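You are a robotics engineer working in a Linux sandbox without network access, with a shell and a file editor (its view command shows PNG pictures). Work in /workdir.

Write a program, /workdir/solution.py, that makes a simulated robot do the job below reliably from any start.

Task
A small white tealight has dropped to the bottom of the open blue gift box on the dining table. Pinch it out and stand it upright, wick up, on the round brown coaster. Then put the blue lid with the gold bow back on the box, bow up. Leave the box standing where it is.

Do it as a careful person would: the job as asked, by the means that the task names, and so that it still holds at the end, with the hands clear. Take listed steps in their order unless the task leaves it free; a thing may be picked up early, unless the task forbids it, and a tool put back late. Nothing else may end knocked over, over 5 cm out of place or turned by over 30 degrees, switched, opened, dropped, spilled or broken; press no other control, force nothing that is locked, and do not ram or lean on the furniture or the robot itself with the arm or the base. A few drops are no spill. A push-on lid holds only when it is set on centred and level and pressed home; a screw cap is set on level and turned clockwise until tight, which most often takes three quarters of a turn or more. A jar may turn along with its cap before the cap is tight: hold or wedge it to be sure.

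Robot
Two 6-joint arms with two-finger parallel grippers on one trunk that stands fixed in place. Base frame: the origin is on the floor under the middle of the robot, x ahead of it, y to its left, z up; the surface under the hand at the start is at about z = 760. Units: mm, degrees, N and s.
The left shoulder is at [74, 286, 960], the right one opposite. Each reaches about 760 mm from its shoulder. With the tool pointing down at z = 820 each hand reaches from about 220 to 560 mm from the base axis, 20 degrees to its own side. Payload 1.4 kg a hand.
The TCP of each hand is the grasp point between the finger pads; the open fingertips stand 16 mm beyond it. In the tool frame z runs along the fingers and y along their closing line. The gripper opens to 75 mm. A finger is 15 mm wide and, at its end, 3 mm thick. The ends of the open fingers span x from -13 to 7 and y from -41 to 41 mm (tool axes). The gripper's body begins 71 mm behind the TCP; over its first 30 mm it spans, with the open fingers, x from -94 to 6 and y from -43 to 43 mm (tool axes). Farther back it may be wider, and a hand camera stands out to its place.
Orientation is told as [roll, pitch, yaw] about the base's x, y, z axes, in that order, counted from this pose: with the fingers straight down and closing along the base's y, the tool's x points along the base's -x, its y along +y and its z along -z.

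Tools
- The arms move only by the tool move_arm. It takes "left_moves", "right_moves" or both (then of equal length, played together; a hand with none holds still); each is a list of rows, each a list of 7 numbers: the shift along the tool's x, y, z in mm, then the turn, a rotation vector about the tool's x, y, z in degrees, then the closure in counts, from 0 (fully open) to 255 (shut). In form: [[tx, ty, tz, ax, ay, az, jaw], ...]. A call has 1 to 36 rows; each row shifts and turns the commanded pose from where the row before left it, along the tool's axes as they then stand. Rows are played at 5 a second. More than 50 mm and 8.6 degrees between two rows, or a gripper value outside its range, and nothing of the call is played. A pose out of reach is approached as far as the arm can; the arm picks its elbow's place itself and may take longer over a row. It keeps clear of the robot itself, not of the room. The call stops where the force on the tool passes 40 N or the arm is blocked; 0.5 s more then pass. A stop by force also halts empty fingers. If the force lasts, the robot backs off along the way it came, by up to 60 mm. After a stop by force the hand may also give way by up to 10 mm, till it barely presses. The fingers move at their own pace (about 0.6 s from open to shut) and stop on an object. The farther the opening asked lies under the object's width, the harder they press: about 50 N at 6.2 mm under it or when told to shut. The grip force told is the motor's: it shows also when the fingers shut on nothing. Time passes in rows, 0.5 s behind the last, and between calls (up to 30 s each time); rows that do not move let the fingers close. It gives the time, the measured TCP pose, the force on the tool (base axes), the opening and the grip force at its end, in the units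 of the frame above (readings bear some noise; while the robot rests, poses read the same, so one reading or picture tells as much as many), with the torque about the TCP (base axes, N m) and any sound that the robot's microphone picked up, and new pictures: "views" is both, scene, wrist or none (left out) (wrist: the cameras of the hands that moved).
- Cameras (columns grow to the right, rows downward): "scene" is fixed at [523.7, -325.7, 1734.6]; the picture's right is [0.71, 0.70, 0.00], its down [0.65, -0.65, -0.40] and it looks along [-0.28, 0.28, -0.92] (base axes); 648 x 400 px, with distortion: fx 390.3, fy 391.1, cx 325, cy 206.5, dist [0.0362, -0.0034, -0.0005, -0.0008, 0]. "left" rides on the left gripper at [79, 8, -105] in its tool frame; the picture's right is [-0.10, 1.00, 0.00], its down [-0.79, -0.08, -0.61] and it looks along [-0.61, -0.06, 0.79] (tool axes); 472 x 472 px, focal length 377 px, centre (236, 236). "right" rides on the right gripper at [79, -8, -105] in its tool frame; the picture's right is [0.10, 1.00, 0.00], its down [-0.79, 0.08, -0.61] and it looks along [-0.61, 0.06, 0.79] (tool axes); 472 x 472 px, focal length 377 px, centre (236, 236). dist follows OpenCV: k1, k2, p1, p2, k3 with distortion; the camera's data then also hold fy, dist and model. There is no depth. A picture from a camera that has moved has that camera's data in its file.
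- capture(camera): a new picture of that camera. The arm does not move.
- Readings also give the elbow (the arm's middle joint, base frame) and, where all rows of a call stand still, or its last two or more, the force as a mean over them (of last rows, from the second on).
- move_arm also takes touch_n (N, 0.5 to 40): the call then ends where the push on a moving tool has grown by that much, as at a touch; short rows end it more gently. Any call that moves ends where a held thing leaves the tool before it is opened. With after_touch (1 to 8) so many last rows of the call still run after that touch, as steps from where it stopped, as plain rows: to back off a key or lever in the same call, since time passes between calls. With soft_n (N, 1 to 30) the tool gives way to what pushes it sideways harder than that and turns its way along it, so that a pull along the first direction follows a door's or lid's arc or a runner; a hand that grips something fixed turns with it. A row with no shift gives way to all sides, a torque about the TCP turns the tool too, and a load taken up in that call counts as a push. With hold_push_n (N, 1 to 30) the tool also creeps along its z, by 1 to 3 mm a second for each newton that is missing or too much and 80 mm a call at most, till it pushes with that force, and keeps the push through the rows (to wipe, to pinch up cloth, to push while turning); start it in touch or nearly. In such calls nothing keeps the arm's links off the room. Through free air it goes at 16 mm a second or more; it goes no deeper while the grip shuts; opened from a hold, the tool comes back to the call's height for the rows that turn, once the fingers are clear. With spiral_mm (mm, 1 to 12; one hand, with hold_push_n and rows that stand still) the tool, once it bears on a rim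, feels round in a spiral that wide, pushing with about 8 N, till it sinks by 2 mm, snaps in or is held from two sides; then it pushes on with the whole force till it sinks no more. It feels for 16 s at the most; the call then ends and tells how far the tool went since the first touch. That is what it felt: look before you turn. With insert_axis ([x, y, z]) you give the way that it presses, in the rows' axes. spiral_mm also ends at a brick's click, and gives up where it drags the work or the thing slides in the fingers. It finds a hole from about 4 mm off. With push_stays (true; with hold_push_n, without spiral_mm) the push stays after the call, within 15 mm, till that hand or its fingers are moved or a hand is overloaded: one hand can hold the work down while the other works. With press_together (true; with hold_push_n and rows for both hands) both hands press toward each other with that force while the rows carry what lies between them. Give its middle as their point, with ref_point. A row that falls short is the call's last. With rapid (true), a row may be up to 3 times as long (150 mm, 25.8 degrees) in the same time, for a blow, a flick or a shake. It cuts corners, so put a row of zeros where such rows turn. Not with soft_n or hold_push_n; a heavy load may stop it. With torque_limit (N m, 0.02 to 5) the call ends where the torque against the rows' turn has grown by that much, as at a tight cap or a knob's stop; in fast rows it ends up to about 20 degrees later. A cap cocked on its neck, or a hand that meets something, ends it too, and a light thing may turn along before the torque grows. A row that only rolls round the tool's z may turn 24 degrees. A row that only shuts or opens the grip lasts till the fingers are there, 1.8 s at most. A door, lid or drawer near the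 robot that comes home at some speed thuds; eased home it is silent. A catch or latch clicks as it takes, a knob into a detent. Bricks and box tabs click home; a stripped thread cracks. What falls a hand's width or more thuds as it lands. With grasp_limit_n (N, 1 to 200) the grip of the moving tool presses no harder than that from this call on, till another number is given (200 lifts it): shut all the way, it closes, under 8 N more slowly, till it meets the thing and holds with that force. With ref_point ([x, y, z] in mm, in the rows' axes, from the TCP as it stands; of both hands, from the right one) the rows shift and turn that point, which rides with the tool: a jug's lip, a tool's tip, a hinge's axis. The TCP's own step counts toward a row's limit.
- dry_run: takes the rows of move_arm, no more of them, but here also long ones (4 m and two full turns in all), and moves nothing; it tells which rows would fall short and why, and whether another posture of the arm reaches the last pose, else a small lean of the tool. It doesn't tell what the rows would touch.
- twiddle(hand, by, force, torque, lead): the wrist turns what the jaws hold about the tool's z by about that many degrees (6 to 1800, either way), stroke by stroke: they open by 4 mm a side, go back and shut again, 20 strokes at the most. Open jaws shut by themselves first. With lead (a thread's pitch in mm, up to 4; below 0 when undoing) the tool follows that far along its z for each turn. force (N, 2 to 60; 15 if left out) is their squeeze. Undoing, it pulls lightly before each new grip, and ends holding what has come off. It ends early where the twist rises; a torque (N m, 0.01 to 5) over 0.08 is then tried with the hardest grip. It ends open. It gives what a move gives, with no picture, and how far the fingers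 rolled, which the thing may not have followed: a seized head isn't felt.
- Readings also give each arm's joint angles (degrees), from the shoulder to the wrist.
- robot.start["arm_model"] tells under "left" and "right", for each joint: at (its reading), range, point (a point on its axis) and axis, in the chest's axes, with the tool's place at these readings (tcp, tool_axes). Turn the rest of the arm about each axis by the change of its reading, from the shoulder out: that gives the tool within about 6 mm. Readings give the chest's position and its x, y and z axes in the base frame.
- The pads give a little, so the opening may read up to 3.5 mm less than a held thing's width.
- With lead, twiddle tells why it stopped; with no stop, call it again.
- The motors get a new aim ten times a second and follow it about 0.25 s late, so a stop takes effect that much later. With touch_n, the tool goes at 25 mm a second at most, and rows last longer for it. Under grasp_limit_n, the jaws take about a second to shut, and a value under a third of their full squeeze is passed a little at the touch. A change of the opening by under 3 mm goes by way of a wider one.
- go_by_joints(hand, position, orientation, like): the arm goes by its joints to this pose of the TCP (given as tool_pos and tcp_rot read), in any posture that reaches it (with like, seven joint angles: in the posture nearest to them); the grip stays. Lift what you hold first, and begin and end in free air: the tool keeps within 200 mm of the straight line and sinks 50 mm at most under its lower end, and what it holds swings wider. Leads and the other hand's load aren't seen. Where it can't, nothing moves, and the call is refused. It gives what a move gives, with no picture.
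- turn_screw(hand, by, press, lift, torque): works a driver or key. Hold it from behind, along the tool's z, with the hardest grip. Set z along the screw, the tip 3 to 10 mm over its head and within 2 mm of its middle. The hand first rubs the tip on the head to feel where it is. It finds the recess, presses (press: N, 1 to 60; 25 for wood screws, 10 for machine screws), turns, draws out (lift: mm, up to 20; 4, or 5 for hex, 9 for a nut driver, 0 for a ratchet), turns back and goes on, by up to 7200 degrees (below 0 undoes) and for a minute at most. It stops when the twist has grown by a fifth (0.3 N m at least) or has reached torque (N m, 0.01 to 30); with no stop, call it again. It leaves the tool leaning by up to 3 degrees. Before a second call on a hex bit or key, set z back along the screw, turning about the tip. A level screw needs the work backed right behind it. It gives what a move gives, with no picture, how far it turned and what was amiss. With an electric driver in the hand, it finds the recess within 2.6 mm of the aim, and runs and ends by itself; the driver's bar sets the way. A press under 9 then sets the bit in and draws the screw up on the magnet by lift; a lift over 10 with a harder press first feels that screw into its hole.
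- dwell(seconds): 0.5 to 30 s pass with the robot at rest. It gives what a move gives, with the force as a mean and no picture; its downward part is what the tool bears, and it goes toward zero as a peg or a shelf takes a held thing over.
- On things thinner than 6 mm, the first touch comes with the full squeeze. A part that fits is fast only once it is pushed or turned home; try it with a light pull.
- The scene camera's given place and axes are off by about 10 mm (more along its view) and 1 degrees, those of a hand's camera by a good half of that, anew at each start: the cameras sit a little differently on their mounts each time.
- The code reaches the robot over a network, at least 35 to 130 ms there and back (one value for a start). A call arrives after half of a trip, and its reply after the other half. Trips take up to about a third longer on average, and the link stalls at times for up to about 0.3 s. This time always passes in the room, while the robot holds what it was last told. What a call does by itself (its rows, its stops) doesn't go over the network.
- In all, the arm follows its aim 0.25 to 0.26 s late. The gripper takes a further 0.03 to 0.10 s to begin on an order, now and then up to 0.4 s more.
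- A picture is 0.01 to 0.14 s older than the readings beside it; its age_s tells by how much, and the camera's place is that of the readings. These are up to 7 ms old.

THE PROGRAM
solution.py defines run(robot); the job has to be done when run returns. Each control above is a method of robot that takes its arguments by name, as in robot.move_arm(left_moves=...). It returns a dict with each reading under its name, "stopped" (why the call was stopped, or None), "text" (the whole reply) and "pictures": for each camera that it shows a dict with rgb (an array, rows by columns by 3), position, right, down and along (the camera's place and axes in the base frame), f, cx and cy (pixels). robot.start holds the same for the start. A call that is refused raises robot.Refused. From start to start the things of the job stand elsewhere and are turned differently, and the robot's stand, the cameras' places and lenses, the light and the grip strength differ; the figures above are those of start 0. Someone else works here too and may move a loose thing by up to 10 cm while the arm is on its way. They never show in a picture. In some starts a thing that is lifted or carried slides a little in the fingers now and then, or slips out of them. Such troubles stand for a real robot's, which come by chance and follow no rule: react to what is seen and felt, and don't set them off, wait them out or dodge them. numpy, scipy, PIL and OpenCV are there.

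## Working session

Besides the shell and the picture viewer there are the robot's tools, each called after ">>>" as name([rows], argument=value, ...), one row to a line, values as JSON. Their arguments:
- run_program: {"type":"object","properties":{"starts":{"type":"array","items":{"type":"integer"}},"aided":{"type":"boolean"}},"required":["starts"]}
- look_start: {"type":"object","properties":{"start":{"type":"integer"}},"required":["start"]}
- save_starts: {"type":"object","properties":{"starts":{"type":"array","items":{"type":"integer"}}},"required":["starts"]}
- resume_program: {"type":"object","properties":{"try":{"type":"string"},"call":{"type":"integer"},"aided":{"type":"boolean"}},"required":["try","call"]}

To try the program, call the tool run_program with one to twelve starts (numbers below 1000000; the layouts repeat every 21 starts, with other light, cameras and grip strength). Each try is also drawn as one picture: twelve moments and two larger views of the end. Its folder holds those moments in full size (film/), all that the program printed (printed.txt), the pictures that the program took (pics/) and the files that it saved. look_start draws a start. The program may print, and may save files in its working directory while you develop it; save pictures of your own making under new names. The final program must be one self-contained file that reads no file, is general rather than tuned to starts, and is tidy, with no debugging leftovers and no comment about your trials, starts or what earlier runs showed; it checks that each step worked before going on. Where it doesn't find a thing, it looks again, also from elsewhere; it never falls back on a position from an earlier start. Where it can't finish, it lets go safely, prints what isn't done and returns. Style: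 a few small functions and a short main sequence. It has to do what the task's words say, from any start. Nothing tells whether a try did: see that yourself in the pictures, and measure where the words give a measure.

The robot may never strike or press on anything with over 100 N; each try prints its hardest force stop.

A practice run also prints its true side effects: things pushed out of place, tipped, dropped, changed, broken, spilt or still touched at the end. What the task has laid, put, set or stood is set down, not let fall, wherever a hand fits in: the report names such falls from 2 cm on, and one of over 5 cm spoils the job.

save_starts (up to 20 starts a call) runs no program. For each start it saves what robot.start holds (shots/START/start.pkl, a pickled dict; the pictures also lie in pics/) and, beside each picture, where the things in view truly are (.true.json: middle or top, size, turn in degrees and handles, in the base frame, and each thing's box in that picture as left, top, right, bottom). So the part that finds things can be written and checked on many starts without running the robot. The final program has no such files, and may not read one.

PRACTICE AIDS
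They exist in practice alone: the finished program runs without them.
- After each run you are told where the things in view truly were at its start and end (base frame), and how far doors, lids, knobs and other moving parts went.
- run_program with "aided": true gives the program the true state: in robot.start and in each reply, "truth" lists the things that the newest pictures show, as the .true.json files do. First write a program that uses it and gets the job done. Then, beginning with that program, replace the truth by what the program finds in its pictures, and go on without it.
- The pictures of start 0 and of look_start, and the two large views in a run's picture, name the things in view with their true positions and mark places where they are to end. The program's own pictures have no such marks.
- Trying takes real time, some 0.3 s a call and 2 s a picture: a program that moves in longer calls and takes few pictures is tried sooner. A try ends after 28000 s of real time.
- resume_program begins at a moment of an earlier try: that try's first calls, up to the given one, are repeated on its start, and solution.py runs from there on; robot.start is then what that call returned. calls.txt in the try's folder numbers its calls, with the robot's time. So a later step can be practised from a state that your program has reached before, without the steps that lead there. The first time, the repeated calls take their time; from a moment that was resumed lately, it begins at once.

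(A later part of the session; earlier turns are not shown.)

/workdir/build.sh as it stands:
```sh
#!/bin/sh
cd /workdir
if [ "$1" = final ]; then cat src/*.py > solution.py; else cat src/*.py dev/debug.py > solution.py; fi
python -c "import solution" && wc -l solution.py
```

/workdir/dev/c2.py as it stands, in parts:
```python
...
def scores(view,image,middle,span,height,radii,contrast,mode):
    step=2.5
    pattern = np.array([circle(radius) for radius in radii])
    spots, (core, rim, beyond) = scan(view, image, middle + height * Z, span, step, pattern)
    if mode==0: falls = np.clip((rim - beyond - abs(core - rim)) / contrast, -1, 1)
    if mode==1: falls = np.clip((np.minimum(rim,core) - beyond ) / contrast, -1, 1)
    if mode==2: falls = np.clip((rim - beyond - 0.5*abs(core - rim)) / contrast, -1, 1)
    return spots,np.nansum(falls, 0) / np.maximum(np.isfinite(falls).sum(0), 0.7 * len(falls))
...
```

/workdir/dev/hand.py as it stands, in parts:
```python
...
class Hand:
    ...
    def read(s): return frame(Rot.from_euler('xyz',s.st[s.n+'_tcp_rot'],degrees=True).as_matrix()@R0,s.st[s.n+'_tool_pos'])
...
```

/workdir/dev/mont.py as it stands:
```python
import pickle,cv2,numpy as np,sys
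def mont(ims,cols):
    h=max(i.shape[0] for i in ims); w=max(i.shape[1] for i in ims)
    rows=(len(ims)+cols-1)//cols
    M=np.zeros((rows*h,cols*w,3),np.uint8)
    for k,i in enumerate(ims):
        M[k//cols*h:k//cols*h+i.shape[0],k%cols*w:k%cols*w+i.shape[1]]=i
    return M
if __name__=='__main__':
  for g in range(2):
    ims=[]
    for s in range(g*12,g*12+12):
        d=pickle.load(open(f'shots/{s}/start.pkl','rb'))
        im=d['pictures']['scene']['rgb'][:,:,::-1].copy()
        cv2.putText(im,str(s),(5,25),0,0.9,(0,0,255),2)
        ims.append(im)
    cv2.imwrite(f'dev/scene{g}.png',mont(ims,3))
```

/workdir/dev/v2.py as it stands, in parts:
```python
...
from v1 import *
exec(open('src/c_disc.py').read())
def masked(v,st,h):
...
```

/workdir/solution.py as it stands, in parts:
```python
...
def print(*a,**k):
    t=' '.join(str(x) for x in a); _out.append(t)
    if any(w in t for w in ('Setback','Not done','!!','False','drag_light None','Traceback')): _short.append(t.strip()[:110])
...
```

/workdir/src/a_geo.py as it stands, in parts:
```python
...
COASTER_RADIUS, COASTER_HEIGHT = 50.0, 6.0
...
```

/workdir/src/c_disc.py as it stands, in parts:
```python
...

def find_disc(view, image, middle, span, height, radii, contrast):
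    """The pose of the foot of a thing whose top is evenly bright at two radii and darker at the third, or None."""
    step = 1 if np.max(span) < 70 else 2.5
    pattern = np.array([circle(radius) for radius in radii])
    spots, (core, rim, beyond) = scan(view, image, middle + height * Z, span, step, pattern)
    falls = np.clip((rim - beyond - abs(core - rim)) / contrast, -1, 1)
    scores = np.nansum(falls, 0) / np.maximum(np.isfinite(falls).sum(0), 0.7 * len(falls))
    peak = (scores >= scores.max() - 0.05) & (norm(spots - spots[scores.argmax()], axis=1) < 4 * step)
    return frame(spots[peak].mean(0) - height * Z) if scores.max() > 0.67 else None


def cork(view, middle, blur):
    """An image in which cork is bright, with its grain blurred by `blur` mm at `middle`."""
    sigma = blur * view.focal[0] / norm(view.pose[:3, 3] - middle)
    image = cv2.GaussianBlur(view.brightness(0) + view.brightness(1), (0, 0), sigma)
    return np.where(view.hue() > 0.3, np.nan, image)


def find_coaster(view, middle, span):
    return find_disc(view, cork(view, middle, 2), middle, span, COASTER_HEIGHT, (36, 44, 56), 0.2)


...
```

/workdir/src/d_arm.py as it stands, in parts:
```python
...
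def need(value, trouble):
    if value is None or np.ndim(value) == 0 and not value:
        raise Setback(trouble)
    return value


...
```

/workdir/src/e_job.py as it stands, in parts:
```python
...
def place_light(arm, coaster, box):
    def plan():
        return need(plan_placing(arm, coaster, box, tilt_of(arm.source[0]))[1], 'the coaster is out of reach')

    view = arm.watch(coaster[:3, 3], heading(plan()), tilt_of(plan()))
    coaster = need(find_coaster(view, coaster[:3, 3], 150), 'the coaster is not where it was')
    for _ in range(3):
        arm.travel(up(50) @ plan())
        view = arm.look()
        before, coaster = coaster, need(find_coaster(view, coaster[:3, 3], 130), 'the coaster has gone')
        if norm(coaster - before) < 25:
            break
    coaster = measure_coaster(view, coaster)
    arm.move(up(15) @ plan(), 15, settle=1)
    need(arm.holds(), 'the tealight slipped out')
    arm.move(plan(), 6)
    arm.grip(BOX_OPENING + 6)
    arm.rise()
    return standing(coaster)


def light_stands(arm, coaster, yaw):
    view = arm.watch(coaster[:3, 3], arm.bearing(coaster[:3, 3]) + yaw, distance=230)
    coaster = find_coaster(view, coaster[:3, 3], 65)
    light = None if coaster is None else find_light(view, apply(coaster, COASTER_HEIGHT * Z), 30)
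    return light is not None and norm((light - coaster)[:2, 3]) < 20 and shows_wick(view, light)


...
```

```bash
cd /workdir && python - <<'E'
p='src/c_disc.py'; s=open(p).read()
s=s.replace("def find_disc(view, image, middle, span, height, radii, contrast):","def find_disc(view, image, middle, span, height, radii, contrast, least=0.67):")
s=s.replace("if scores.max() > 0.67 else None","if scores.max() > least else None")
s=s.replace("""def find_coaster(view, middle, span):
    return find_disc(view, cork(view, middle, 2), middle, span, COASTER_HEIGHT, (36, 44, 56), 0.2)
""",'''def find_coaster(view, middle, span, least=0.67):
    return find_disc(view, cork(view, middle, 2), middle, span, COASTER_HEIGHT, (36, 44, 56), 0.2, least)


def track_coaster(view, coaster):
    """The coaster wherever it has been moved to, or else, though shaded or partly hidden, about where it was."""
    found = find_coaster(view, coaster[:3, 3], 150)
    return find_coaster(view, coaster[:3, 3], 50, 0.5) if found is None else found
''')
open(p,'w').write(s)
p='src/e_job.py'; s=open(p).read()
s=s.replace("need(find_coaster(view, coaster[:3, 3], 150), 'the coaster is not where it was')","need(track_coaster(view, coaster), 'the coaster is not where it was')")
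s=s.replace("need(find_coaster(view, coaster[:3, 3], 130), 'the coaster has gone')","need(track_coaster(view, coaster), 'the coaster has gone')")
s=s.replace("    coaster = find_coaster(view, coaster[:3, 3], 65)\n","    coaster = track_coaster(view, coaster)\n")
open(p,'w').write(s)
E
./build.sh; awk 'length>120' src/*.py
```

```text
1035 solution.py
```

>>> run_program(starts=[52,53,54,55,56,57,58,59,60,61,62,63], aided=true)

```text
start 52: the program ran to its end; ended at 97 s after 85 calls; force stops 0; side effects: none; picture: runs/015_start52/film.png
truly, at the start (base frame, mm): tealight middle [520.0, 170.0, 772.0], turned -90.0 degrees; coaster top [479.0, 1.0, 766.0], turned 153.0 degrees; box lid middle [441.0, 402.0, 786.0], turned -33.0 degrees; gift box middle [520.0, 170.0, 808.0], turned -90.0 degrees; coaster middle [479.0, 1.0, 763.0], turned 153.0 degrees; napkin ring middle [370.0, 50.0, 774.0], turned -90.0 degrees
truly, at the end (base frame, mm): tealight middle [481.0, -3.0, 774.0], turned -127.0 degrees; coaster top [479.0, 1.0, 766.0], turned 153.0 degrees; box lid middle [521.0, 166.0, 857.0], turned 0.0 degrees; gift box middle [521.0, 166.0, 808.0], turned -90.0 degrees; napkin ring middle [370.0, 50.0, 774.0], turned -90.0 degrees; coaster middle [479.0, 1.0, 763.0], turned 153.0 degrees; jar lid middle [692.0, 450.0, 816.0], turned -10.0 degrees

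start 53: the program ran to its end; ended at 89 s after 79 calls; force stops 0; side effects: none; picture: runs/015_start53/film.png
truly, at the start (base frame, mm): tealight middle [520.0, -196.0, 772.0], turned -90.0 degrees; coaster top [469.0, -428.0, 766.0], turned 5.0 degrees; box lid middle [436.0, 78.0, 786.0], turned 39.0 degrees; gift box middle [520.0, -196.0, 808.0], turned -90.0 degrees; napkin ring middle [370.0, -316.0, 774.0], turned -90.0 degrees; coaster middle [469.0, -428.0, 763.0], turned 5.0 degrees
truly, at the end (base frame, mm): tealight middle [472.0, -430.0, 774.0], turned -109.0 degrees; coaster top [469.0, -428.0, 766.0], turned 5.0 degrees; box lid middle [522.0, -193.0, 857.0], turned 1.0 degrees; gift box middle [522.0, -193.0, 808.0], turned -89.0 degrees; napkin ring middle [370.0, -316.0, 774.0], turned -90.0 degrees; coaster middle [469.0, -428.0, 763.0], turned 5.0 degrees; jar lid middle [692.0, 400.0, 816.0], turned -10.0 degrees

start 54: the program ran to its end; ended at 93 s after 80 calls; force stops 0; side effects: none; picture: runs/015_start54/film.png
truly, at the start (base frame, mm): tealight middle [536.0, 0.0, 772.0], turned -90.0 degrees; coaster top [625.0, -285.0, 766.0], turned -2.0 degrees; box lid middle [504.0, 328.0, 786.0], turned 74.0 degrees; gift box middle [536.0, 0.0, 808.0], turned -90.0 degrees; napkin ring middle [386.0, -120.0, 774.0], turned -90.0 degrees; coaster middle [625.0, -285.0, 763.0], turned -2.0 degrees
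truly, at the end (base frame, mm): tealight middle [623.0, -289.0, 774.0], turned -87.0 degrees; coaster top [625.0, -285.0, 766.0], turned -2.0 degrees; box lid middle [537.0, -6.0, 857.0], turned -1.0 degrees; gift box middle [537.0, -5.0, 808.0], turned -91.0 degrees; napkin ring middle [386.0, -120.0, 774.0], turned -90.0 degrees; coaster middle [625.0, -285.0, 763.0], turned -2.0 degrees

start 55: the program ran to its end; ended at 127 s after 104 calls; force stops 0; side effects: none; picture: runs/015_start55/film.png
truly, at the start (base frame, mm): tealight middle [470.0, 145.0, 772.0], turned -90.0 degrees; coaster top [345.0, -79.0, 766.0], turned 108.0 degrees; box lid middle [458.0, 462.0, 786.0], turned 118.0 degrees; gift box middle [470.0, 145.0, 808.0], turned -90.0 degrees; coaster middle [345.0, -79.0, 763.0], turned 108.0 degrees; napkin ring middle [320.0, 25.0, 774.0], turned -90.0 degrees
truly, at the end (base frame, mm): tealight middle [349.0, -80.0, 774.0], turned -145.0 degrees; coaster top [345.0, -79.0, 766.0], turned 108.0 degrees; box lid middle [476.0, 137.0, 857.0], turned 180.0 degrees; gift box middle [476.0, 138.0, 808.0], turned -90.0 degrees; coaster middle [345.0, -79.0, 763.0], turned 108.0 degrees; napkin ring middle [320.0, 25.0, 774.0], turned -90.0 degrees; jar lid middle [642.0, 500.0, 816.0], turned -10.0 degrees; small snowy fir tree middle [735.0, 374.0, 950.0], turned -115.0 degrees
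pinch_light False; drag_light None

start 56: the program ran to its end; ended at 93 s after 78 calls; force stops 0; side effects: none; picture: runs/015_start56/film.png
truly, at the start (base frame, mm): tealight middle [520.0, -34.0, 772.0], turned -90.0 degrees; coaster top [482.0, -285.0, 766.0], turned -150.0 degrees; box lid middle [416.0, 226.0, 786.0], turned -20.0 degrees; gift box middle [520.0, -34.0, 808.0], turned -90.0 degrees; napkin ring middle [370.0, -154.0, 774.0], turned -90.0 degrees; coaster middle [482.0, -285.0, 763.0], turned -150.0 degrees
truly, at the end (base frame, mm): tealight middle [486.0, -286.0, 774.0], turned -86.0 degrees; coaster top [482.0, -285.0, 766.0], turned -150.0 degrees; box lid middle [519.0, -37.0, 857.0], turned 0.0 degrees; gift box middle [520.0, -37.0, 808.0], turned -90.0 degrees; napkin ring middle [370.0, -154.0, 774.0], turned -90.0 degrees; coaster middle [482.0, -285.0, 763.0], turned -150.0 degrees

start 57: the program ran to its end; ended at 123 s after 106 calls; force stops 0; side effects: none; picture: runs/015_start57/film.png
truly, at the start (base frame, mm): tealight middle [520.0, 192.0, 772.0], turned -90.0 degrees; coaster top [469.0, -104.0, 766.0], turned 157.0 degrees; box lid middle [505.0, 431.0, 786.0], turned -38.0 degrees; gift box middle [520.0, 192.0, 808.0], turned -90.0 degrees; napkin ring middle [370.0, 72.0, 774.0], turned -90.0 degrees; coaster middle [469.0, -104.0, 763.0], turned 157.0 degrees
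truly, at the end (base frame, mm): tealight middle [472.0, -108.0, 774.0], turned -140.0 degrees; coaster top [469.0, -104.0, 766.0], turned 157.0 degrees; box lid middle [521.0, 188.0, 857.0], turned 0.0 degrees; napkin ring middle [370.0, 72.0, 774.0], turned -90.0 degrees; coaster middle [469.0, -104.0, 763.0], turned 157.0 degrees; jar lid middle [692.0, 450.0, 816.0], turned -10.0 degrees
pinch_light False; drag_light None

start 58: the program ran to its end; ended at 94 s after 78 calls; force stops 0; side effects: none; picture: runs/015_start58/film.png
truly, at the start (base frame, mm): tealight middle [520.0, -52.0, 772.0], turned -90.0 degrees; coaster top [526.0, -242.0, 766.0], turned 148.0 degrees; box lid middle [461.0, 97.0, 786.0], turned 90.0 degrees; gift box middle [520.0, -52.0, 808.0], turned -90.0 degrees; napkin ring middle [370.0, -172.0, 774.0], turned -90.0 degrees; coaster middle [526.0, -242.0, 763.0], turned 148.0 degrees
truly, at the end (base frame, mm): tealight middle [529.0, -240.0, 774.0], turned -80.0 degrees; coaster top [526.0, -242.0, 766.0], turned 148.0 degrees; box lid middle [522.0, -54.0, 857.0], turned 180.0 degrees; gift box middle [522.0, -54.0, 808.0], turned -90.0 degrees; napkin ring middle [370.0, -172.0, 774.0], turned -90.0 degrees; coaster middle [526.0, -242.0, 763.0], turned 148.0 degrees

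start 59: the program ran to its end; ended at 92 s after 81 calls; force stops 0; side effects: none; picture: runs/015_start59/film.png
truly, at the start (base frame, mm): tealight middle [520.0, -148.0, 772.0], turned -90.0 degrees; coaster top [566.0, -387.0, 766.0], turned 11.0 degrees; box lid middle [446.0, 29.0, 786.0], turned 37.0 degrees; gift box middle [520.0, -148.0, 808.0], turned -90.0 degrees; napkin ring middle [370.0, -268.0, 774.0], turned -90.0 degrees; coaster middle [566.0, -387.0, 763.0], turned 11.0 degrees
truly, at the end (base frame, mm): tealight middle [568.0, -387.0, 774.0], turned -100.0 degrees; coaster top [566.0, -387.0, 766.0], turned 11.0 degrees; box lid middle [523.0, -145.0, 857.0], turned 1.0 degrees; gift box middle [523.0, -145.0, 808.0], turned -89.0 degrees; napkin ring middle [370.0, -268.0, 774.0], turned -90.0 degrees; coaster middle [566.0, -387.0, 763.0], turned 11.0 degrees

start 60: the program ran to its end; ended at 96 s after 82 calls; force stops 0; side effects: none; picture: runs/015_start60/film.png
truly, at the start (base frame, mm): tealight middle [520.0, -37.0, 772.0], turned -90.0 degrees; coaster top [566.0, -193.0, 766.0], turned 3.0 degrees; box lid middle [393.0, 230.0, 786.0], turned 49.0 degrees; gift box middle [520.0, -37.0, 808.0], turned -90.0 degrees; napkin ring middle [370.0, -157.0, 774.0], turned -90.0 degrees; coaster middle [566.0, -193.0, 763.0], turned 3.0 degrees
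truly, at the end (base frame, mm): tealight middle [567.0, -197.0, 774.0], turned -81.0 degrees; coaster top [566.0, -193.0, 766.0], turned 3.0 degrees; box lid middle [524.0, -32.0, 857.0], turned 1.0 degrees; gift box middle [524.0, -32.0, 808.0], turned -89.0 degrees; napkin ring middle [370.0, -157.0, 774.0], turned -90.0 degrees; coaster middle [566.0, -193.0, 763.0], turned 3.0 degrees

start 61: the program ran to its end; ended at 196 s after 157 calls; force stops 0; side effects: none; picture: runs/015_start61/film.png
truly, at the start (base frame, mm): tealight middle [520.0, -183.0, 772.0], turned -90.0 degrees; coaster top [635.0, -336.0, 766.0], turned -95.0 degrees; box lid middle [430.0, 125.0, 786.0], turned 68.0 degrees; gift box middle [520.0, -183.0, 808.0], turned -90.0 degrees; napkin ring middle [370.0, -303.0, 774.0], turned -90.0 degrees; coaster middle [635.0, -336.0, 763.0], turned -95.0 degrees
truly, at the end (base frame, mm): tealight middle [638.0, -339.0, 774.0], turned 161.0 degrees; coaster top [635.0, -336.0, 766.0], turned -95.0 degrees; box lid middle [524.0, -179.0, 857.0], turned 1.0 degrees; gift box middle [525.0, -180.0, 808.0], turned -89.0 degrees; napkin ring middle [370.0, -303.0, 774.0], turned -90.0 degrees; coaster middle [635.0, -336.0, 763.0], turned -95.0 degrees
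pinch_light False; drag_light None; drag_light None; !! right stopped in row 5 (right hand): the held thing left the tool; the commanded pose is now the measured o; Setback: the right arm stopped: stopped in row 5 (right hand): the held thing left the tool; the commanded pos; !! right stopped in row 5 (right hand): the held thing left the tool; the commanded pose is now the measured o; Setback: the right arm stopped: stopped in row 5 (right hand): the held thing left the tool; the commanded pos

start 62: the program ran to its end; ended at 99 s after 82 calls; force stops 0; side effects: none; picture: runs/015_start62/film.png
truly, at the start (base frame, mm): tealight middle [570.0, 237.0, 772.0], turned -90.0 degrees; coaster top [530.0, 4.0, 766.0], turned -5.0 degrees; box lid middle [554.0, 503.0, 786.0], turned 23.0 degrees; gift box middle [570.0, 237.0, 808.0], turned -90.0 degrees; napkin ring middle [420.0, 117.0, 774.0], turned -90.0 degrees; coaster middle [530.0, 4.0, 763.0], turned -5.0 degrees
truly, at the end (base frame, mm): tealight middle [535.0, 4.0, 774.0], turned -118.0 degrees; coaster top [530.0, 4.0, 766.0], turned -5.0 degrees; box lid middle [571.0, 233.0, 857.0], turned 0.0 degrees; gift box middle [572.0, 234.0, 808.0], turned -90.0 degrees; napkin ring middle [420.0, 117.0, 774.0], turned -90.0 degrees; coaster middle [530.0, 4.0, 763.0], turned -5.0 degrees

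start 63: the program ran to its end; ended at 93 s after 78 calls; force stops 0; side effects: none; picture: runs/015_start63/film.png
truly, at the start (base frame, mm): tealight middle [470.0, -127.0, 772.0], turned -90.0 degrees; coaster top [329.0, -381.0, 766.0], turned 41.0 degrees; box lid middle [334.0, 157.0, 786.0], turned 117.0 degrees; gift box middle [470.0, -127.0, 808.0], turned -90.0 degrees; napkin ring middle [320.0, -247.0, 774.0], turned -90.0 degrees; coaster middle [329.0, -381.0, 763.0], turned 41.0 degrees; jar lid middle [642.0, 400.0, 816.0], turned -10.0 degrees
truly, at the end (base frame, mm): tealight middle [331.0, -381.0, 774.0], turned -108.0 degrees; coaster top [329.0, -381.0, 766.0], turned 41.0 degrees; box lid middle [473.0, -126.0, 857.0], turned 1.0 degrees; gift box middle [473.0, -125.0, 808.0], turned -89.0 degrees; coaster middle [329.0, -381.0, 763.0], turned 41.0 degrees; napkin ring middle [320.0, -247.0, 774.0], turned -90.0 degrees; jar lid middle [642.0, 400.0, 816.0], turned -10.0 degrees; small snowy fir tree middle [735.0, 274.0, 950.0], turned -115.0 degrees
```

```bash
cd /workdir; cut -c1-230 runs/015_start61/dbg.txt | grep -v "track\|correct" | head -130
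```

```text
  move l park<retreat<clear t=2 [300. 330. 960.] y-0 t15 m50 miss [1.5 0.3 0.4] w 75.1
  move r park<retreat<clear t=4 [ 300. -330.  960.] y-0 t15 m60 miss [ 1.7 -0.9  1.5] w 75.1
  move r watch<survey<stand_light t=6 [ 476.2 -189.6  969.2] y15 t12 m30 miss [-0.2  2.8  0.6] w 75.1
  look 0 r watch<survey<stand_light mount 0.98 light [520.0, -183.0, 772.0] y-90.0 t0 | x lid [430.0, 125.0, 786.0] y68.0 t0 | t box [520.0, -183.0, 808.0] y-90.0 t0 | aster [635.0, -336.0, 763.0] y-95.0 t0
  move r park<survey<stand_light t=8 [ 313.2 -331.4  954.8] y-0 t11 m60 miss [-2.7  0.4  0.7] w 75.1
  move l watch<survey<stand_light t=12 [ 460.3 -103.5  941.7] y-45 t32 m13 miss [ 0.1 -0.3  2.8] w 75.1
  look 1 l watch<survey<stand_light mount 1.00 light [520.0, -183.0, 772.0] y-90.0 t0 | x lid [430.0, 125.0, 786.0] y68.0 t0 | t box [520.0, -183.0, 808.0] y-90.0 t0 | aster [635.0, -336.0, 763.0] y-95.0 t0
  move l park<survey<stand_light t=15 [323.  345.1 953.1] y-2 t13 m60 miss [-0.   0.4 -0.4] w 75.1
    find_coaster [ 648.5 -334.5  760. ] y-0.0 s0.0
  move r watch<look_into_box<locate_light t=18 [ 516.1 -178.2  919. ] y-2 t10 m42 miss [0.4 0.6 2. ] w 75.1
  look 2 r watch<look_into_box<locate_light mount 0.98 light [520.0, -183.0, 772.0] y-90.0 t0 | x lid [430.0, 125.0, 786.0] y68.0 t0 | t box [520.0, -183.0, 808.0] y-90.0 t0 | aster [635.0, -336.0, 763.0] y-95.0 t0
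    find_light [0.2 0.5 4. ] y-0.0 s0.0
  move r watch<look_into_box<look_at_light t=19 [ 516.8 -176.5  919. ] y-2 t10 m43 miss [-0.   0.5 -0.5] w 75.1
  look 3 r watch<look_into_box<look_at_light mount 0.98 light [520.0, -183.0, 772.0] y-90.0 t0 | x lid [430.0, 125.0, 786.0] y68.0 t0 | t box [520.0, -183.0, 808.0] y-90.0 t0 | aster [635.0, -336.0, 763.0] y-95.0 t0
    find_light [-0.2  1.   4. ] y-0.0 s0.0
  move r travel<pinch_light<fetch_light t=20 [ 528.8 -175.7  910. ] y-2 t25 m94 miss [-0.3  0.2 -1.7] w 48.1
  move r travel<pinch_light<fetch_light t=21 [ 528.8 -175.7  879. ] y-2 t25 m107 miss [1.6 0.9 3.6] w 48.1
  move r pinch_light<fetch_light<stand_light t=23 [ 528.8 -175.7  806. ] y-2 t25 m130 miss [ 0.3 -0.2  0.3] w 48.1
  move r pinch_light<fetch_light<stand_light t=25 [ 528.8 -175.7  784. ] y-2 t25 m134 miss [0.7 0.5 2.4] w 48.1
  grip r 0 -> 0.0
  grip r 48 -> 48.5
    pinch_light False
  move r watch<look_into_box<locate_light t=30 [ 516.9 -176.3  919. ] y-2 t10 m43 miss [ 0.6 -0.3  0.2] w 75.1
  look 4 r watch<look_into_box<locate_light mount 0.98 light [556.0, -156.0, 772.0] y-94.0 t0 | x lid [430.0, 125.0, 786.0] y68.0 t0 | t box [520.0, -183.0, 808.0] y-90.0 t0 | aster [635.0, -336.0, 763.0] y-95.0 t0
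    find_light [36.2 27.2  4. ] y-0.0 s0.0
  move r watch<look_into_box<look_at_light t=31 [ 517.1 -177.7  919. ] y-2 t10 m44 miss [ 1.  -0.7  1. ] w 75.1
  look 5 r watch<look_into_box<look_at_light mount 0.98 light [556.0, -156.0, 772.0] y-94.0 t0 | x lid [430.0, 125.0, 786.0] y68.0 t0 | t box [520.0, -183.0, 808.0] y-90.0 t0 | aster [635.0, -336.0, 763.0] y-95.0 t0
    find_light [36.1 27.2  4. ] y-0.0 s0.0
  move r travel<drag_light<fetch_light t=32 [ 563.8 -157.4  910. ] y-2 t35 m113 miss [ 1.  -0.6 -2.5] w 8.9
  move r travel<drag_light<fetch_light t=34 [ 563.8 -157.4  820.6] y-2 t35 m142 miss [ 1.1 -0.6  2.3] w 8.9
  move r drag_light<fetch_light<stand_light t=35 [ 563.8 -157.4  799.6] y-2 t35 m146 miss [1.1 1.2 1.8] w 8.9
    drag_light None
  move r watch<look_into_box<locate_light t=42 [ 517.9 -177.8  919. ] y-2 t10 m43 miss [0.8 0.7 3. ] w 74.7
  look 6 r watch<look_into_box<locate_light mount 0.98 light [540.0, -168.0, 772.0] y-94.0 t0 | x lid [430.0, 125.0, 786.0] y68.0 t0 | t box [520.0, -183.0, 808.0] y-90.0 t0 | aster [635.0, -336.0, 763.0] y-95.0 t0
    find_light [20.4 16.7  4. ] y-0.0 s0.0
  move r watch<look_into_box<look_at_light t=44 [ 516.9 -176.7  919. ] y-2 t10 m43 miss [ 0.9 -0.3  2.5] w 74.7
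  look 7 r watch<look_into_box<look_at_light mount 0.98 light [540.0, -168.0, 772.0] y-94.0 t0 | x lid [430.0, 125.0, 786.0] y68.0 t0 | t box [520.0, -183.0, 808.0] y-90.0 t0 | aster [635.0, -336.0, 763.0] y-95.0 t0
    find_light [20.1 16.7  4. ] y-0.0 s0.0
  move r travel<drag_light<fetch_light t=45 [ 547.9 -164.2  910. ] y-2 t30 m101 miss [ 0.9 -0.5 -0.5] w 7.8
  move r travel<drag_light<fetch_light t=46 [ 547.9 -164.2  821.3] y-2 t30 m131 miss [-0.1  0.9  3.2] w 7.8
  move r drag_light<fetch_light<stand_light t=48 [ 547.9 -164.2  800.3] y-2 t30 m136 miss [ 1.3 -0.3  2.8] w 7.8
    drag_light None
  move r watch<look_into_box<locate_light t=54 [ 517.  -175.9  919. ] y-2 t10 m43 miss [ 0.9 -0.4  1.8] w 75.1
  look 8 r watch<look_into_box<locate_light mount 0.98 light [536.0, -173.0, 772.0] y-95.0 t0 | x lid [430.0, 125.0, 786.0] y68.0 t0 | t box [520.0, -183.0, 808.0] y-90.0 t0 | aster [635.0, -336.0, 763.0] y-95.0 t0
    find_light [15.4 11.6  4. ] y-0.0 s0.0
  move r watch<look_into_box<look_at_light t=55 [ 516.8 -175.7  919. ] y-2 t10 m43 miss [ 0.5 -0.6  0.9] w 75.1
  look 9 r watch<look_into_box<look_at_light mount 0.98 light [536.0, -173.0, 772.0] y-95.0 t0 | x lid [430.0, 125.0, 786.0] y68.0 t0 | t box [520.0, -183.0, 808.0] y-90.0 t0 | aster [635.0, -336.0, 763.0] y-95.0 t0
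    find_light [15.5 11.6  4. ] y-0.0 s0.0
  move r travel<pinch_light<fetch_light t=57 [ 543.6 -166.3  910. ] y-2 t32 m119 miss [-0.5  0.5 -1.4] w 48.1
  move r travel<pinch_light<fetch_light t=58 [ 543.6 -166.3  878. ] y-2 t32 m133 miss [0.4 0.7 4.7] w 48.1
  move r pinch_light<fetch_light<stand_light t=60 [ 543.6 -166.3  805. ] y-2 t32 m141 miss [-0.6  0.4  0.1] w 48.1
  move r pinch_light<fetch_light<stand_light t=61 [ 543.6 -166.3  783. ] y-2 t32 m139 miss [ 0.9 -0.   2.1] w 48.1
  grip r 0 -> 37.0
  !! right stopped in row 5 (right hand): the held thing left the tool; the commanded pose is now the measured one []
Setback: the right arm stopped: stopped in row 5 (right hand): the held thing left the tool; the commanded pose is now the measured one
  move r park<retreat<clear t=68 [ 314.1 -330.8  955.5] y-0 t11 m60 miss [ 0.5 -0.5  0.2] w 75.1
  move r watch<survey<stand_light t=71 [ 482.2 -192.3  969.2] y14 t12 m43 miss [-0.6  1.5  1.6] w 75.1
  look 10 r watch<survey<stand_light mount 0.98 light [528.0, -171.0, 772.0] y-108.0 t0 | x lid [430.0, 125.0, 786.0] y68.0 t0 | t box [520.0, -183.0, 808.0] y-90.0 t0 | aster [635.0, -336.0, 763.0] y-95.0 t0
  move r park<survey<stand_light t=73 [ 313.5 -330.5  954.7] y-0 t11 m60 miss [-0.7  0.5  2.1] w 75.1
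  move l watch<survey<stand_light t=76 [ 460.4 -103.7  941.7] y-45 t32 m23 miss [ 1.6  0.8 -1.2] w 75.1
  look 11 l watch<survey<stand_light mount 1.00 light [528.0, -171.0, 772.0] y-108.0 t0 | x lid [430.0, 125.0, 786.0] y68.0 t0 | t box [520.0, -183.0, 808.0] y-90.0 t0 | aster [635.0, -336.0, 763.0] y-95.0 t0
  move l park<survey<stand_light t=80 [323.3 345.8 953.2] y-3 t13 m60 miss [3.4 0.1 0.7] w 75.1
    find_coaster [ 648.8 -335.   760. ] y-0.0 s0.0
  move r watch<look_into_box<locate_light t=82 [ 516.2 -178.4  919. ] y-2 t10 m43 miss [0.4 2.3 3.9] w 75.1
  look 12 r watch<look_into_box<locate_light mount 0.98 light [528.0, -171.0, 772.0] y-108.0 t0 | x lid [430.0, 125.0, 786.0] y68.0 t0 | t box [520.0, -183.0, 808.0] y-90.0 t0 | aster [635.0, -336.0, 763.0] y-95.0 t0
    find_light [ 8.  13.9  4. ] y-0.0 s0.0
  move r watch<look_into_box<look_at_light t=86 [ 534.6 -195.7  919. ] y88 t10 m27 miss [0.5 1.  2.2] w 75.1
  look 13 r watch<look_into_box<look_at_light mount 0.98 light [528.0, -171.0, 772.0] y-108.0 t0 | x lid [430.0, 125.0, 786.0] y68.0 t0 | t box [520.0, -183.0, 808.0] y-90.0 t0 | aster [635.0, -336.0, 763.0] y-95.0 t0
    find_light [ 8.2 12.1  4. ] y-0.0 s0.0
  move r travel<pinch_light<fetch_light t=87 [ 540.5 -176.5  910. ] y88 t30 m73 miss [ 0.7 -0.2 -0.6] w 48.1
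  move r travel<pinch_light<fetch_light t=88 [ 540.5 -176.5  878.3] y88 t30 m84 miss [ 2.4 -0.8  6.3] w 48.1
  move r pinch_light<fetch_light<stand_light t=90 [ 540.5 -176.5  805.3] y88 t30 m84 miss [-0.7  0.  -0.7] w 48.1
  move r pinch_light<fetch_light<stand_light t=92 [ 540.5 -176.5  783.3] y88 t30 m84 miss [1.2 0.7 3. ] w 48.1
  grip r 0 -> 37.4
  !! right stopped in row 5 (right hand): the held thing left the tool; the commanded pose is now the measured one []
Setback: the right arm stopped: stopped in row 5 (right hand): the held thing left the tool; the commanded pose is now the measured one
  move r park<retreat<clear t=99 [ 312.  -332.3  956.3] y-0 t12 m60 miss [ 0.6 -0.1  1.8] w 74.7
  move r watch<survey<stand_light t=102 [ 482.5 -192.5  969.2] y14 t12 m40 miss [-0.1  0.6  1.4] w 74.7
  look 14 r watch<survey<stand_light mount 0.98 light [523.0, -172.0, 772.0] y-111.0 t0 | x lid [430.0, 125.0, 786.0] y68.0 t0 | t box [520.0, -183.0, 808.0] y-90.0 t0 | aster [635.0, -336.0, 763.0] y-95.0 t0
  move r park<survey<stand_light t=104 [ 313.9 -330.4  954.8] y-0 t11 m60 miss [-0.8 -0.1  1.4] w 74.7
  move l watch<survey<stand_light t=107 [ 460.6 -103.2  941.7] y-45 t32 m24 miss [ 1.8  0.4 -3.3] w 75.1
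  look 15 l watch<survey<stand_light mount 1.00 light [523.0, -172.0, 772.0] y-111.0 t0 | x lid [430.0, 125.0, 786.0] y68.0 t0 | t box [520.0, -183.0, 808.0] y-90.0 t0 | aster [635.0, -336.0, 763.0] y-95.0 t0
  move l park<survey<stand_light t=111 [324.4 347.1 952.8] y-2 t13 m60 miss [ 1.6  1.  -1.4] w 75.1
    find_coaster [ 649.5 -334.   760. ] y-0.0 s0.0
  move r watch<look_into_box<locate_light t=113 [ 516.5 -177.8  919. ] y-2 t10 m43 miss [-0.3  0.7  3.1] w 74.7
  look 16 r watch<look_into_box<locate_light mount 0.98 light [523.0, -172.0, 772.0] y-111.0 t0 | x lid [430.0, 125.0, 786.0] y68.0 t0 | t box [520.0, -183.0, 808.0] y-90.0 t0 | aster [635.0, -336.0, 763.0] y-95.0 t0
    find_light [ 2.2 12.5  4. ] y-0.0 s0.0
  move r watch<look_into_box<look_at_light t=117 [ 535.4 -195.5  919. ] y88 t10 m28 miss [0.2 0.9 3.2] w 74.7
  look 17 r watch<look_into_box<look_at_light mount 0.98 light [523.0, -172.0, 772.0] y-111.0 t0 | x lid [430.0, 125.0, 786.0] y68.0 t0 | t box [520.0, -183.0, 808.0] y-90.0 t0 | aster [635.0, -336.0, 763.0] y-95.0 t0
    find_light [ 3.1 11.1  4. ] y-0.0 s0.0
  move r travel<pinch_light<fetch_light t=118 [ 537.5 -176.3  910. ] y88 t28 m44 miss [ 0.3 -0.7 -2.2] w 47.7
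  move r travel<pinch_light<fetch_light t=119 [ 537.5 -176.3  878.7] y88 t28 m57 miss [ 0.9 -1.8  1.1] w 47.7
  move r pinch_light<fetch_light<stand_light t=122 [ 537.5 -176.3  805.7] y88 t28 m78 miss [-1.2 -0.7 -1.1] w 47.7
  move r pinch_light<fetch_light<stand_light t=123 [ 537.5 -176.3  783.7] y88 t28 m82 miss [ 1.3 -0.   2.9] w 47.7
  grip r 0 -> 36.3
    pinch_light True
  move r watch<place_light<stand_light t=130 [ 554.2 -334.   900. ] y-0 t28 m101 miss [-1.7 -1.4 -1.9] w 36.3
  look 18 r watch<place_light<stand_light mount 0.98 light [544.0, -332.0, 881.0] y162.0 t2 | x lid [430.0, 125.0, 786.0] y68.0 t0 | t box [520.0, -183.0, 808.0] y-90.0 t0 | aster [635.0, -336.0, 763.0] y-95.0 t0
    find_coaster [ 651.2 -343.2  760. ] y-0.0 s0.0
  move r travel<place_light<stand_light t=132 [ 643.8 -343.2  910. ] y-0 t28 m15 miss [1.9 0.  5.5] w 36.3
  move r travel<place_light<stand_light t=133 [ 643.8 -343.2  836.7] y-0 t28 m37 miss [-0.9 -0.5 -5.9] w 36.3
  look 19 r place_light<stand_light<attempt mount 0.98 light [634.0, -341.0, 813.0] y161.0 t2 | x lid [430.0, 125.0, 786.0] y68.0 t0 | t box [520.0, -183.0, 808.0] y-90.0 t0 | aster [635.0, -336.0, 763.0] y-95.0 t0
    find_coaster [ 658.7 -340.7  760. ] y-0.0 s0.0
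    measure_coaster [ 652.9 -339.   760.3] y-0.0 s0.0
  move r place_light<stand_light<attempt t=135 [ 645.6 -339.   802. ] y-0 t28 m42 miss [-0.1 -0.7 -0.5] w 36.3
  move r place_light<stand_light<attempt t=136 [ 645.6 -339.   787. ] y-0 t28 m45 miss [0.5 0.3 3.9] w 36.3
  grip r 54 -> 54.4
  move r watch<light_stands<stand_light t=140 [ 615.4 -336.5  900. ] y-4 t20 m13 miss [-0.1 -0.1  4.2] w 75.1
  look 20 r watch<light_stands<stand_light mount 0.98 light [638.0, -339.0, 774.0] y161.0 t0 | x lid [430.0, 125.0, 786.0] y68.0 t0 | t box [520.0, -183.0, 808.0] y-90.0 t0 | aster [635.0, -336.0, 763.0] y-95.0 t0
    find_coaster [ 656. -339.  760.] y-0.0 s0.0
    find_light [ 658.6 -341.1  766. ] y-0.0 s0.0
    shows_wick True
  move r park<retreat<clear t=143 [ 312.6 -332.   956.4] y-0 t12 m60 miss [ 1.5 -2.9  3.6] w 75.1
  move r watch<survey<shut_box t=145 [ 482.3 -192.   969.2] y14 t12 m41 miss [-0.2  1.2  1.9] w 75.1
  look 21 r watch<survey<shut_box mount 0.98 light [638.0, -339.0, 774.0] y161.0 t0 | x lid [430.0, 125.0, 786.0] y68.0 t0 | t box [520.0, -183.0, 808.0] y-90.0 t0 | aster [635.0, -336.0, 763.0] y-95.0 t0
  move r park<survey<shut_box t=148 [ 314.2 -329.9  954.8] y-0 t11 m60 miss [-2.8 -1.1  1.8] w 75.1
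  move l watch<survey<shut_box t=151 [ 460.9 -102.9  941.7] y-45 t32 m24 miss [ 4.2 -1.2 -2.7] w 75.1
  look 22 l watch<survey<shut_box mount 1.00 light [638.0, -339.0, 774.0] y161.0 t0 | x lid [430.0, 125.0, 786.0] y68.0 t0 | t box [520.0, -183.0, 808.0] y-90.0 t0 | aster [635.0, -336.0, 763.0] y-95.0 t0
  move l park<survey<shut_box t=154 [324.4 347.2 953. ] y-2 t13 m60 miss [-0.1 -0.  -5.7] w 75.1
    plan_lid ('right', 35, '[ 535.8 -178.   830.5] y-2.0 s0.0')
  move r watch<shut_box<attempt t=158 [397.   74.6 939.8] y48 t20 m36 miss [1.1 0.8 2.7] w 75.1
  look 23 r watch<shut_box<attempt mount 0.98 light [638.0, -339.0, 774.0] y161.0 t0 | x lid [430.0, 125.0, 786.0] y68.0 t0 | t box [520.0, -183.0, 808.0] y-90.0 t0
    plan_lid ('right', 30, '[ 535.8 -178.   830.5] y-2.0 s0.0')
  move r watch<take_lid<shut_box t=159 [420.  110.1 901.5] y66 t20 m24 miss [ 1.  -1.3  2.3] w 75.1
  look 24 r watch<take_lid<shut_box mount 0.98 light [638.0, -339.0, 774.0] y161.0 t0 | x lid [430.0, 125.0, 786.0] y68.0 t0 | t box [520.0, -183.0, 808.0] y-90.0 t0
  move r travel<take_lid<shut_box t=161 [434.5 142.5 910. ] y66 t30 m28 miss [-0.4 -2.8 -6.3] w 75.1
  move r travel<take_lid<shut_box t=162 [434.5 142.5 843. ] y66 t30 m49 miss [0.6 1.8 7. ] w 75.1
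  look 25 r take_lid<shut_box<attempt mount 0.98 light [638.0, -339.0, 774.0] y161.0 t0 | x lid [430.0, 125.0, 786.0] y68.0 t0 | t box [520.0, -183.0, 808.0] y-90.0 t0
  move r take_lid<shut_box<attempt t=164 [430.2 146.6 808. ] y66 t30 m57 miss [ 0.1 -0.4 -1.1] w 45.1
  look 26 r take_lid<shut_box<attempt mount 0.98 light [638.0, -339.0, 774.0] y161.0 t0 | x lid [430.0, 125.0, 786.0] y68.0 t0 | t box [520.0, -183.0, 808.0] y-90.0 t0
```

```bash
cd /workdir && sed -n 40,95p runs/015_start61/calls.txt | tr '\n' ';'; grep -h -B1 "grip . 0 -> 3" runs/01[0145]_*/dbg.txt | grep -v "^--" | paste - - | sed 's/pinch_light<fetch_light<stand_light//' | awk '{print $NF, $0}' | sort -n | tail -14 | cut -c1-200
```

```text
40 47.7 s move_arm;41 48.9 s move_arm;42 50.5 s move_arm;43 52.0 s move_arm;44 52.9 s move_arm;45 54.1 s move_arm;46 54.2 s capture;47 55.2 s move_arm;48 55.3 s capture;49 56.8 s move_arm;50 57.8 s move_arm;51 59.1 s move_arm;52 59.9 s move_arm;53 61.1 s move_arm;54 62.6 s move_arm;55 65.1 s move_arm;56 66.0 s move_arm;57 68.4 s move_arm;58 68.5 s capture;59 70.7 s move_arm;60 70.8 s capture;61 72.9 s move_arm;62 76.3 s move_arm;63 76.4 s capture;64 80.0 s move_arm;65 80.0 s capture;66 82.4 s move_arm;67 82.5 s capture;68 85.8 s move_arm;69 85.9 s capture;70 87.3 s move_arm;71 88.3 s move_arm;72 89.7 s move_arm;73 90.5 s move_arm;74 91.7 s move_arm;75 93.2 s move_arm;76 95.2 s move_arm;77 96.2 s move_arm;78 99.2 s move_arm;79 99.2 s capture;80 101.5 s move_arm;81 101.5 s capture;82 103.6 s move_arm;83 107.2 s move_arm;84 107.3 s capture;85 110.9 s move_arm;86 110.9 s capture;87 113.3 s move_arm;88 113.4 s capture;89 116.6 s move_arm;90 116.7 s capture;91 118.0 s move_arm;92 119.0 s move_arm;93 120.5 s move_arm;94 121.3 s move_arm;95 122.1 s move_arm;36.6   move r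  t=23 [ 465.8 -119.5  784. ] y1 t25 m139 miss [0.7 0.3 1.5] w 48.1	  grip r 0 -> 36.6
36.6   move r  t=23 [ 508.9 -167.5  784. ] y-1 t25 m107 miss [0.3 0.9 1.6] w 47.9	  grip r 0 -> 36.6
36.7   move l  t=25 [550.3 241.4 784. ] y-2 t25 m71 miss [-2.6  0.2 -1.5] w 48.1	  grip l 0 -> 36.7
36.7   move l  t=53 [474.7 150.7 783. ] y1 t32 m134 miss [ 1.1 -1.1  1.5] w 48.1	  grip l 0 -> 36.7
36.7   move r  t=23 [ 511.  -143.7  784. ] y-0 t25 m109 miss [1.3 0.5 1.6] w 47.9	  grip r 0 -> 36.7
36.7   move r  t=23 [ 532.5 -238.7  784. ] y-2 t25 m141 miss [0.9 0.4 0.6] w 48.0	  grip r 0 -> 36.7
36.7   move r  t=24 [ 509.6 -111.6  784. ] y3 t25 m91 miss [ 2.1 -0.5  1.1] w 48.0	  grip r 0 -> 36.7
36.7   move r  t=24 [400.4  -3.7 784. ] y0 t25 m108 miss [-0.2 -0.2  0.8] w 47.9	  grip r 0 -> 36.7
36.8   move r  t=23 [ 528.5 -176.5  784. ] y-2 t25 m134 miss [1.1 0.4 2.7] w 47.9	  grip r 0 -> 36.8
37.0   move r  t=61 [ 543.6 -166.3  783. ] y-2 t32 m139 miss [ 0.9 -0.   2.1] w 48.1	  grip r 0 -> 37.0
37.1   move r  t=54 [538.5  -9.1 783. ] y92 t32 m74 miss [0.6 1.2 3.9] w 47.9	  grip r 0 -> 37.1
37.2   move l  t=52 [476.8 145.9 783. ] y-89 t32 m91 miss [1.1 0.1 1. ] w 47.8	  grip l 0 -> 37.2
37.2   move l  t=52 [513.  183.4 784.2] y-3 t22 m132 miss [ 1.5 -0.8  1.5] w 47.7	  grip l 0 -> 37.2
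37.4   move r  t=92 [ 540.5 -176.5  783.3] y88 t30 m84 miss [1.2 0.7 3. ] w 48.1	  grip r 0 -> 37.4
```

```bash
cd /workdir && cat > dev/mini_rise.py <<'E'
import numpy as np
from scipy.spatial.transform import Rotation as R
def run(robot):
    r=robot.start
    def go(dz,n=1,jaw=255):
        nonlocal r
        rot=R.from_euler('xyz',r['right_tcp_rot'],degrees=True).as_matrix()@np.diag([-1.,1,-1])
        d=rot.T@np.array([0,0,dz/n])
        r=robot.move_arm(right_moves=[[*d,0,0,0,jaw]]*n)
        c=robot.capture(camera='right')
        print(dz,r['right_tool_pos'],r['right_tcp_rot'],r['right_force'],r['right_grip_width'],r['stopped'],[(x['name'],x['centre'],x['yaw'],x['tilt']) for x in c['truth'] if x['name'] in('tealight','gift box')])
    c=robot.capture(camera='right')
    print(r['right_tool_pos'],r['right_tcp_rot'],r['right_force'],r['right_grip_width'],[(x['name'],x['centre'],x['yaw'],x['tilt']) for x in c['truth'] if x['name'] in('tealight','gift box')])
    for dz in (20,20,20,20,20,20,20): go(dz)
E
cp dev/mini_rise.py solution.py
```

```text
(no output)
```

>>> resume_program(try="015_start61", call=54, aided=true)

```text
start 61: the program ran to its end; ended at 69 s after 15 calls; force stops 0; side effects: tealight was dropped, not set down; picture: runs/016_start61/film.png
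truly, at the start (base frame, mm): tealight middle [520.0, -183.0, 772.0], turned -90.0 degrees; coaster top [635.0, -336.0, 766.0], turned -95.0 degrees; box lid middle [430.0, 125.0, 786.0], turned 68.0 degrees; gift box middle [520.0, -183.0, 808.0], turned -90.0 degrees; napkin ring middle [370.0, -303.0, 774.0], turned -90.0 degrees; coaster middle [635.0, -336.0, 763.0], turned -95.0 degrees
truly, at the end (base frame, mm): tealight middle [530.0, -167.0, 772.0], turned -105.0 degrees; coaster top [635.0, -336.0, 766.0], turned -95.0 degrees; box lid middle [430.0, 125.0, 786.0], turned 68.0 degrees; gift box middle [520.0, -183.0, 808.0], turned -90.0 degrees; coaster middle [635.0, -336.0, 763.0], turned -95.0 degrees; deer figurine middle [765.0, 126.0, 845.0], turned 118.0 degrees
[531.3, -165.0, 794.8] [10.1, -36.8, -7.6] [2.0, 0.3, 2.1] 37.0 [('tealight', [538.0, -170.0, 773.0], -95.0, 2), ('gift box', [520.0, -183.0, 808.0], -90.0, 0)]
20 [522.9, -167.6, 796.0] [9.1, -34.7, -7.2] [-2.5, -0.6, -3.4] 37.0 None [('tealight', [528.0, -173.0, 773.0], -95.0, 2), ('gift box', [520.0, -183.0, 808.0], -90.0, 0)]
20 [523.6, -166.6, 819.3] [9.3, -35.1, -7.2] [-0.5, -0.1, -2.2] 37.0 None [('tealight', [529.0, -173.0, 796.0], -95.0, 2), ('gift box', [520.0, -183.0, 808.0], -90.0, 0)]
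20 [523.5, -167.3, 838.1] [9.2, -34.9, -7.2] [1.8, 0.3, -4.2] 37.0 None [('tealight', [529.0, -173.0, 815.0], -95.0, 2), ('gift box', [520.0, -183.0, 808.0], -90.0, 0)]
20 [523.9, -168.0, 858.6] [9.3, -35.0, -7.3] [-2.8, -0.2, -2.8] 0.0 None [('tealight', [530.0, -167.0, 772.0], -105.0, 0), ('gift box', [520.0, -183.0, 808.0], -90.0, 0)]
20 [523.9, -167.3, 859.7] [9.3, -35.1, -7.3] [0.2, 0.7, 0.1] 0.0 stopped in row 1 (right hand): the held thing left the tool; the commanded pose is now the measured one [('tealight', [530.0, -167.0, 772.0], -105.0, 0), ('gift box', [520.0, -183.0, 808.0], -90.0, 0)]
20 [520.1, -168.4, 866.9] [8.7, -33.7, -6.9] [-0.9, 0.0, -3.6] 0.0 None [('tealight', [530.0, -167.0, 772.0], -105.0, 0), ('gift box', [520.0, -183.0, 808.0], -90.0, 0)]
20 [521.4, -167.9, 890.8] [8.9, -34.3, -7.0] [-0.9, -0.2, -3.7] 0.0 None [('tealight', [530.0, -167.0, 772.0], -105.0, 0), ('gift box', [520.0, -183.0, 808.0], -90.0, 0)]
```

```bash
cd /workdir && ls runs/016_start61/pics | head -20; python - <<'E'
import sys,glob; sys.path.insert(0,'dev')
from mont import *
fs=sorted(glob.glob('runs/016_start61/pics/*right.png'))[-8:]
ims=[cv2.imread(f)[::-1,::-1].copy() for f in fs[:4]]
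cv2.imwrite('dev/w.png',mont(ims,4))
E
```

```text
067_right.json
067_right.png
069_right.json
069_right.png
071_right.json
071_right.png
073_right.json
073_right.png
075_right.json
075_right.png
077_right.json
077_right.png
080_right.json
080_right.png
082_right.json
082_right.png
```

View /workdir/dev/w.png

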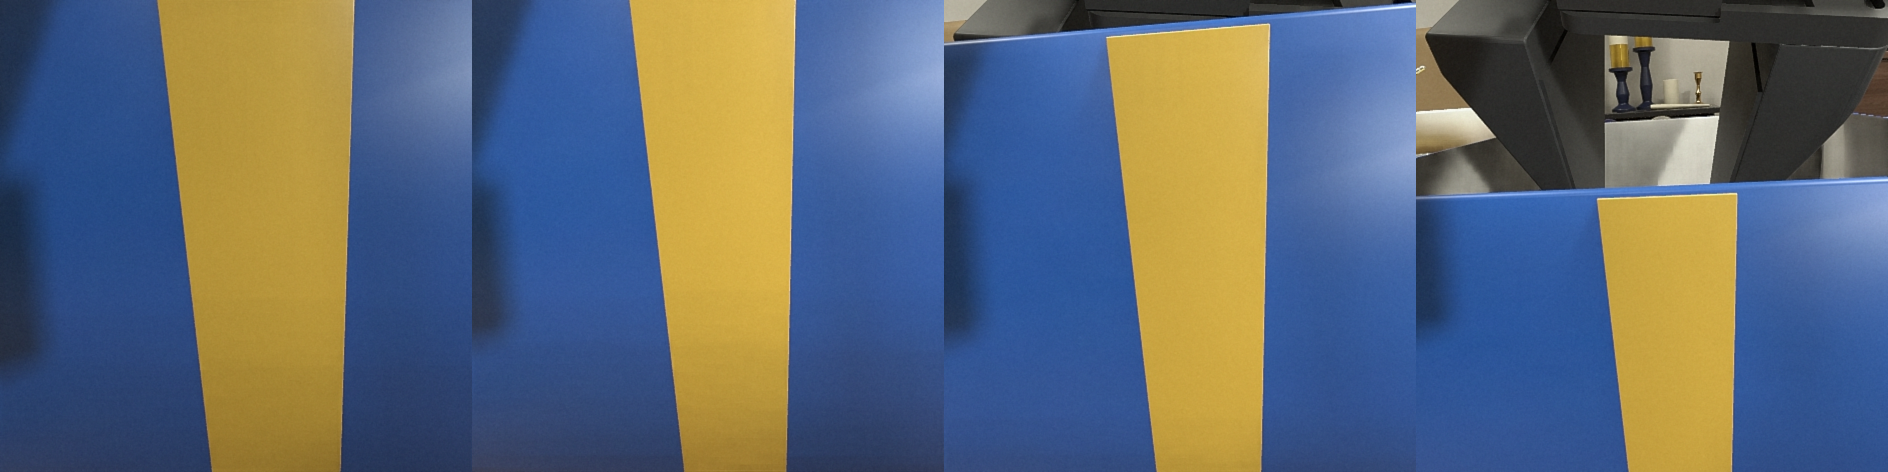

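```bash
cd /workdir && python - <<'E'
s=open('dev/mini_rise.py').read()
s=s.replace("    for dz in (20,20,20,20,20,20,20): go(dz)","    go(-8,2,92); go(0,1,255)\n    for dz in (20,20,20,20,20,20,20,20): go(dz)")
open('solution.py','w').write(s)
E
```

```text
(no output)
```

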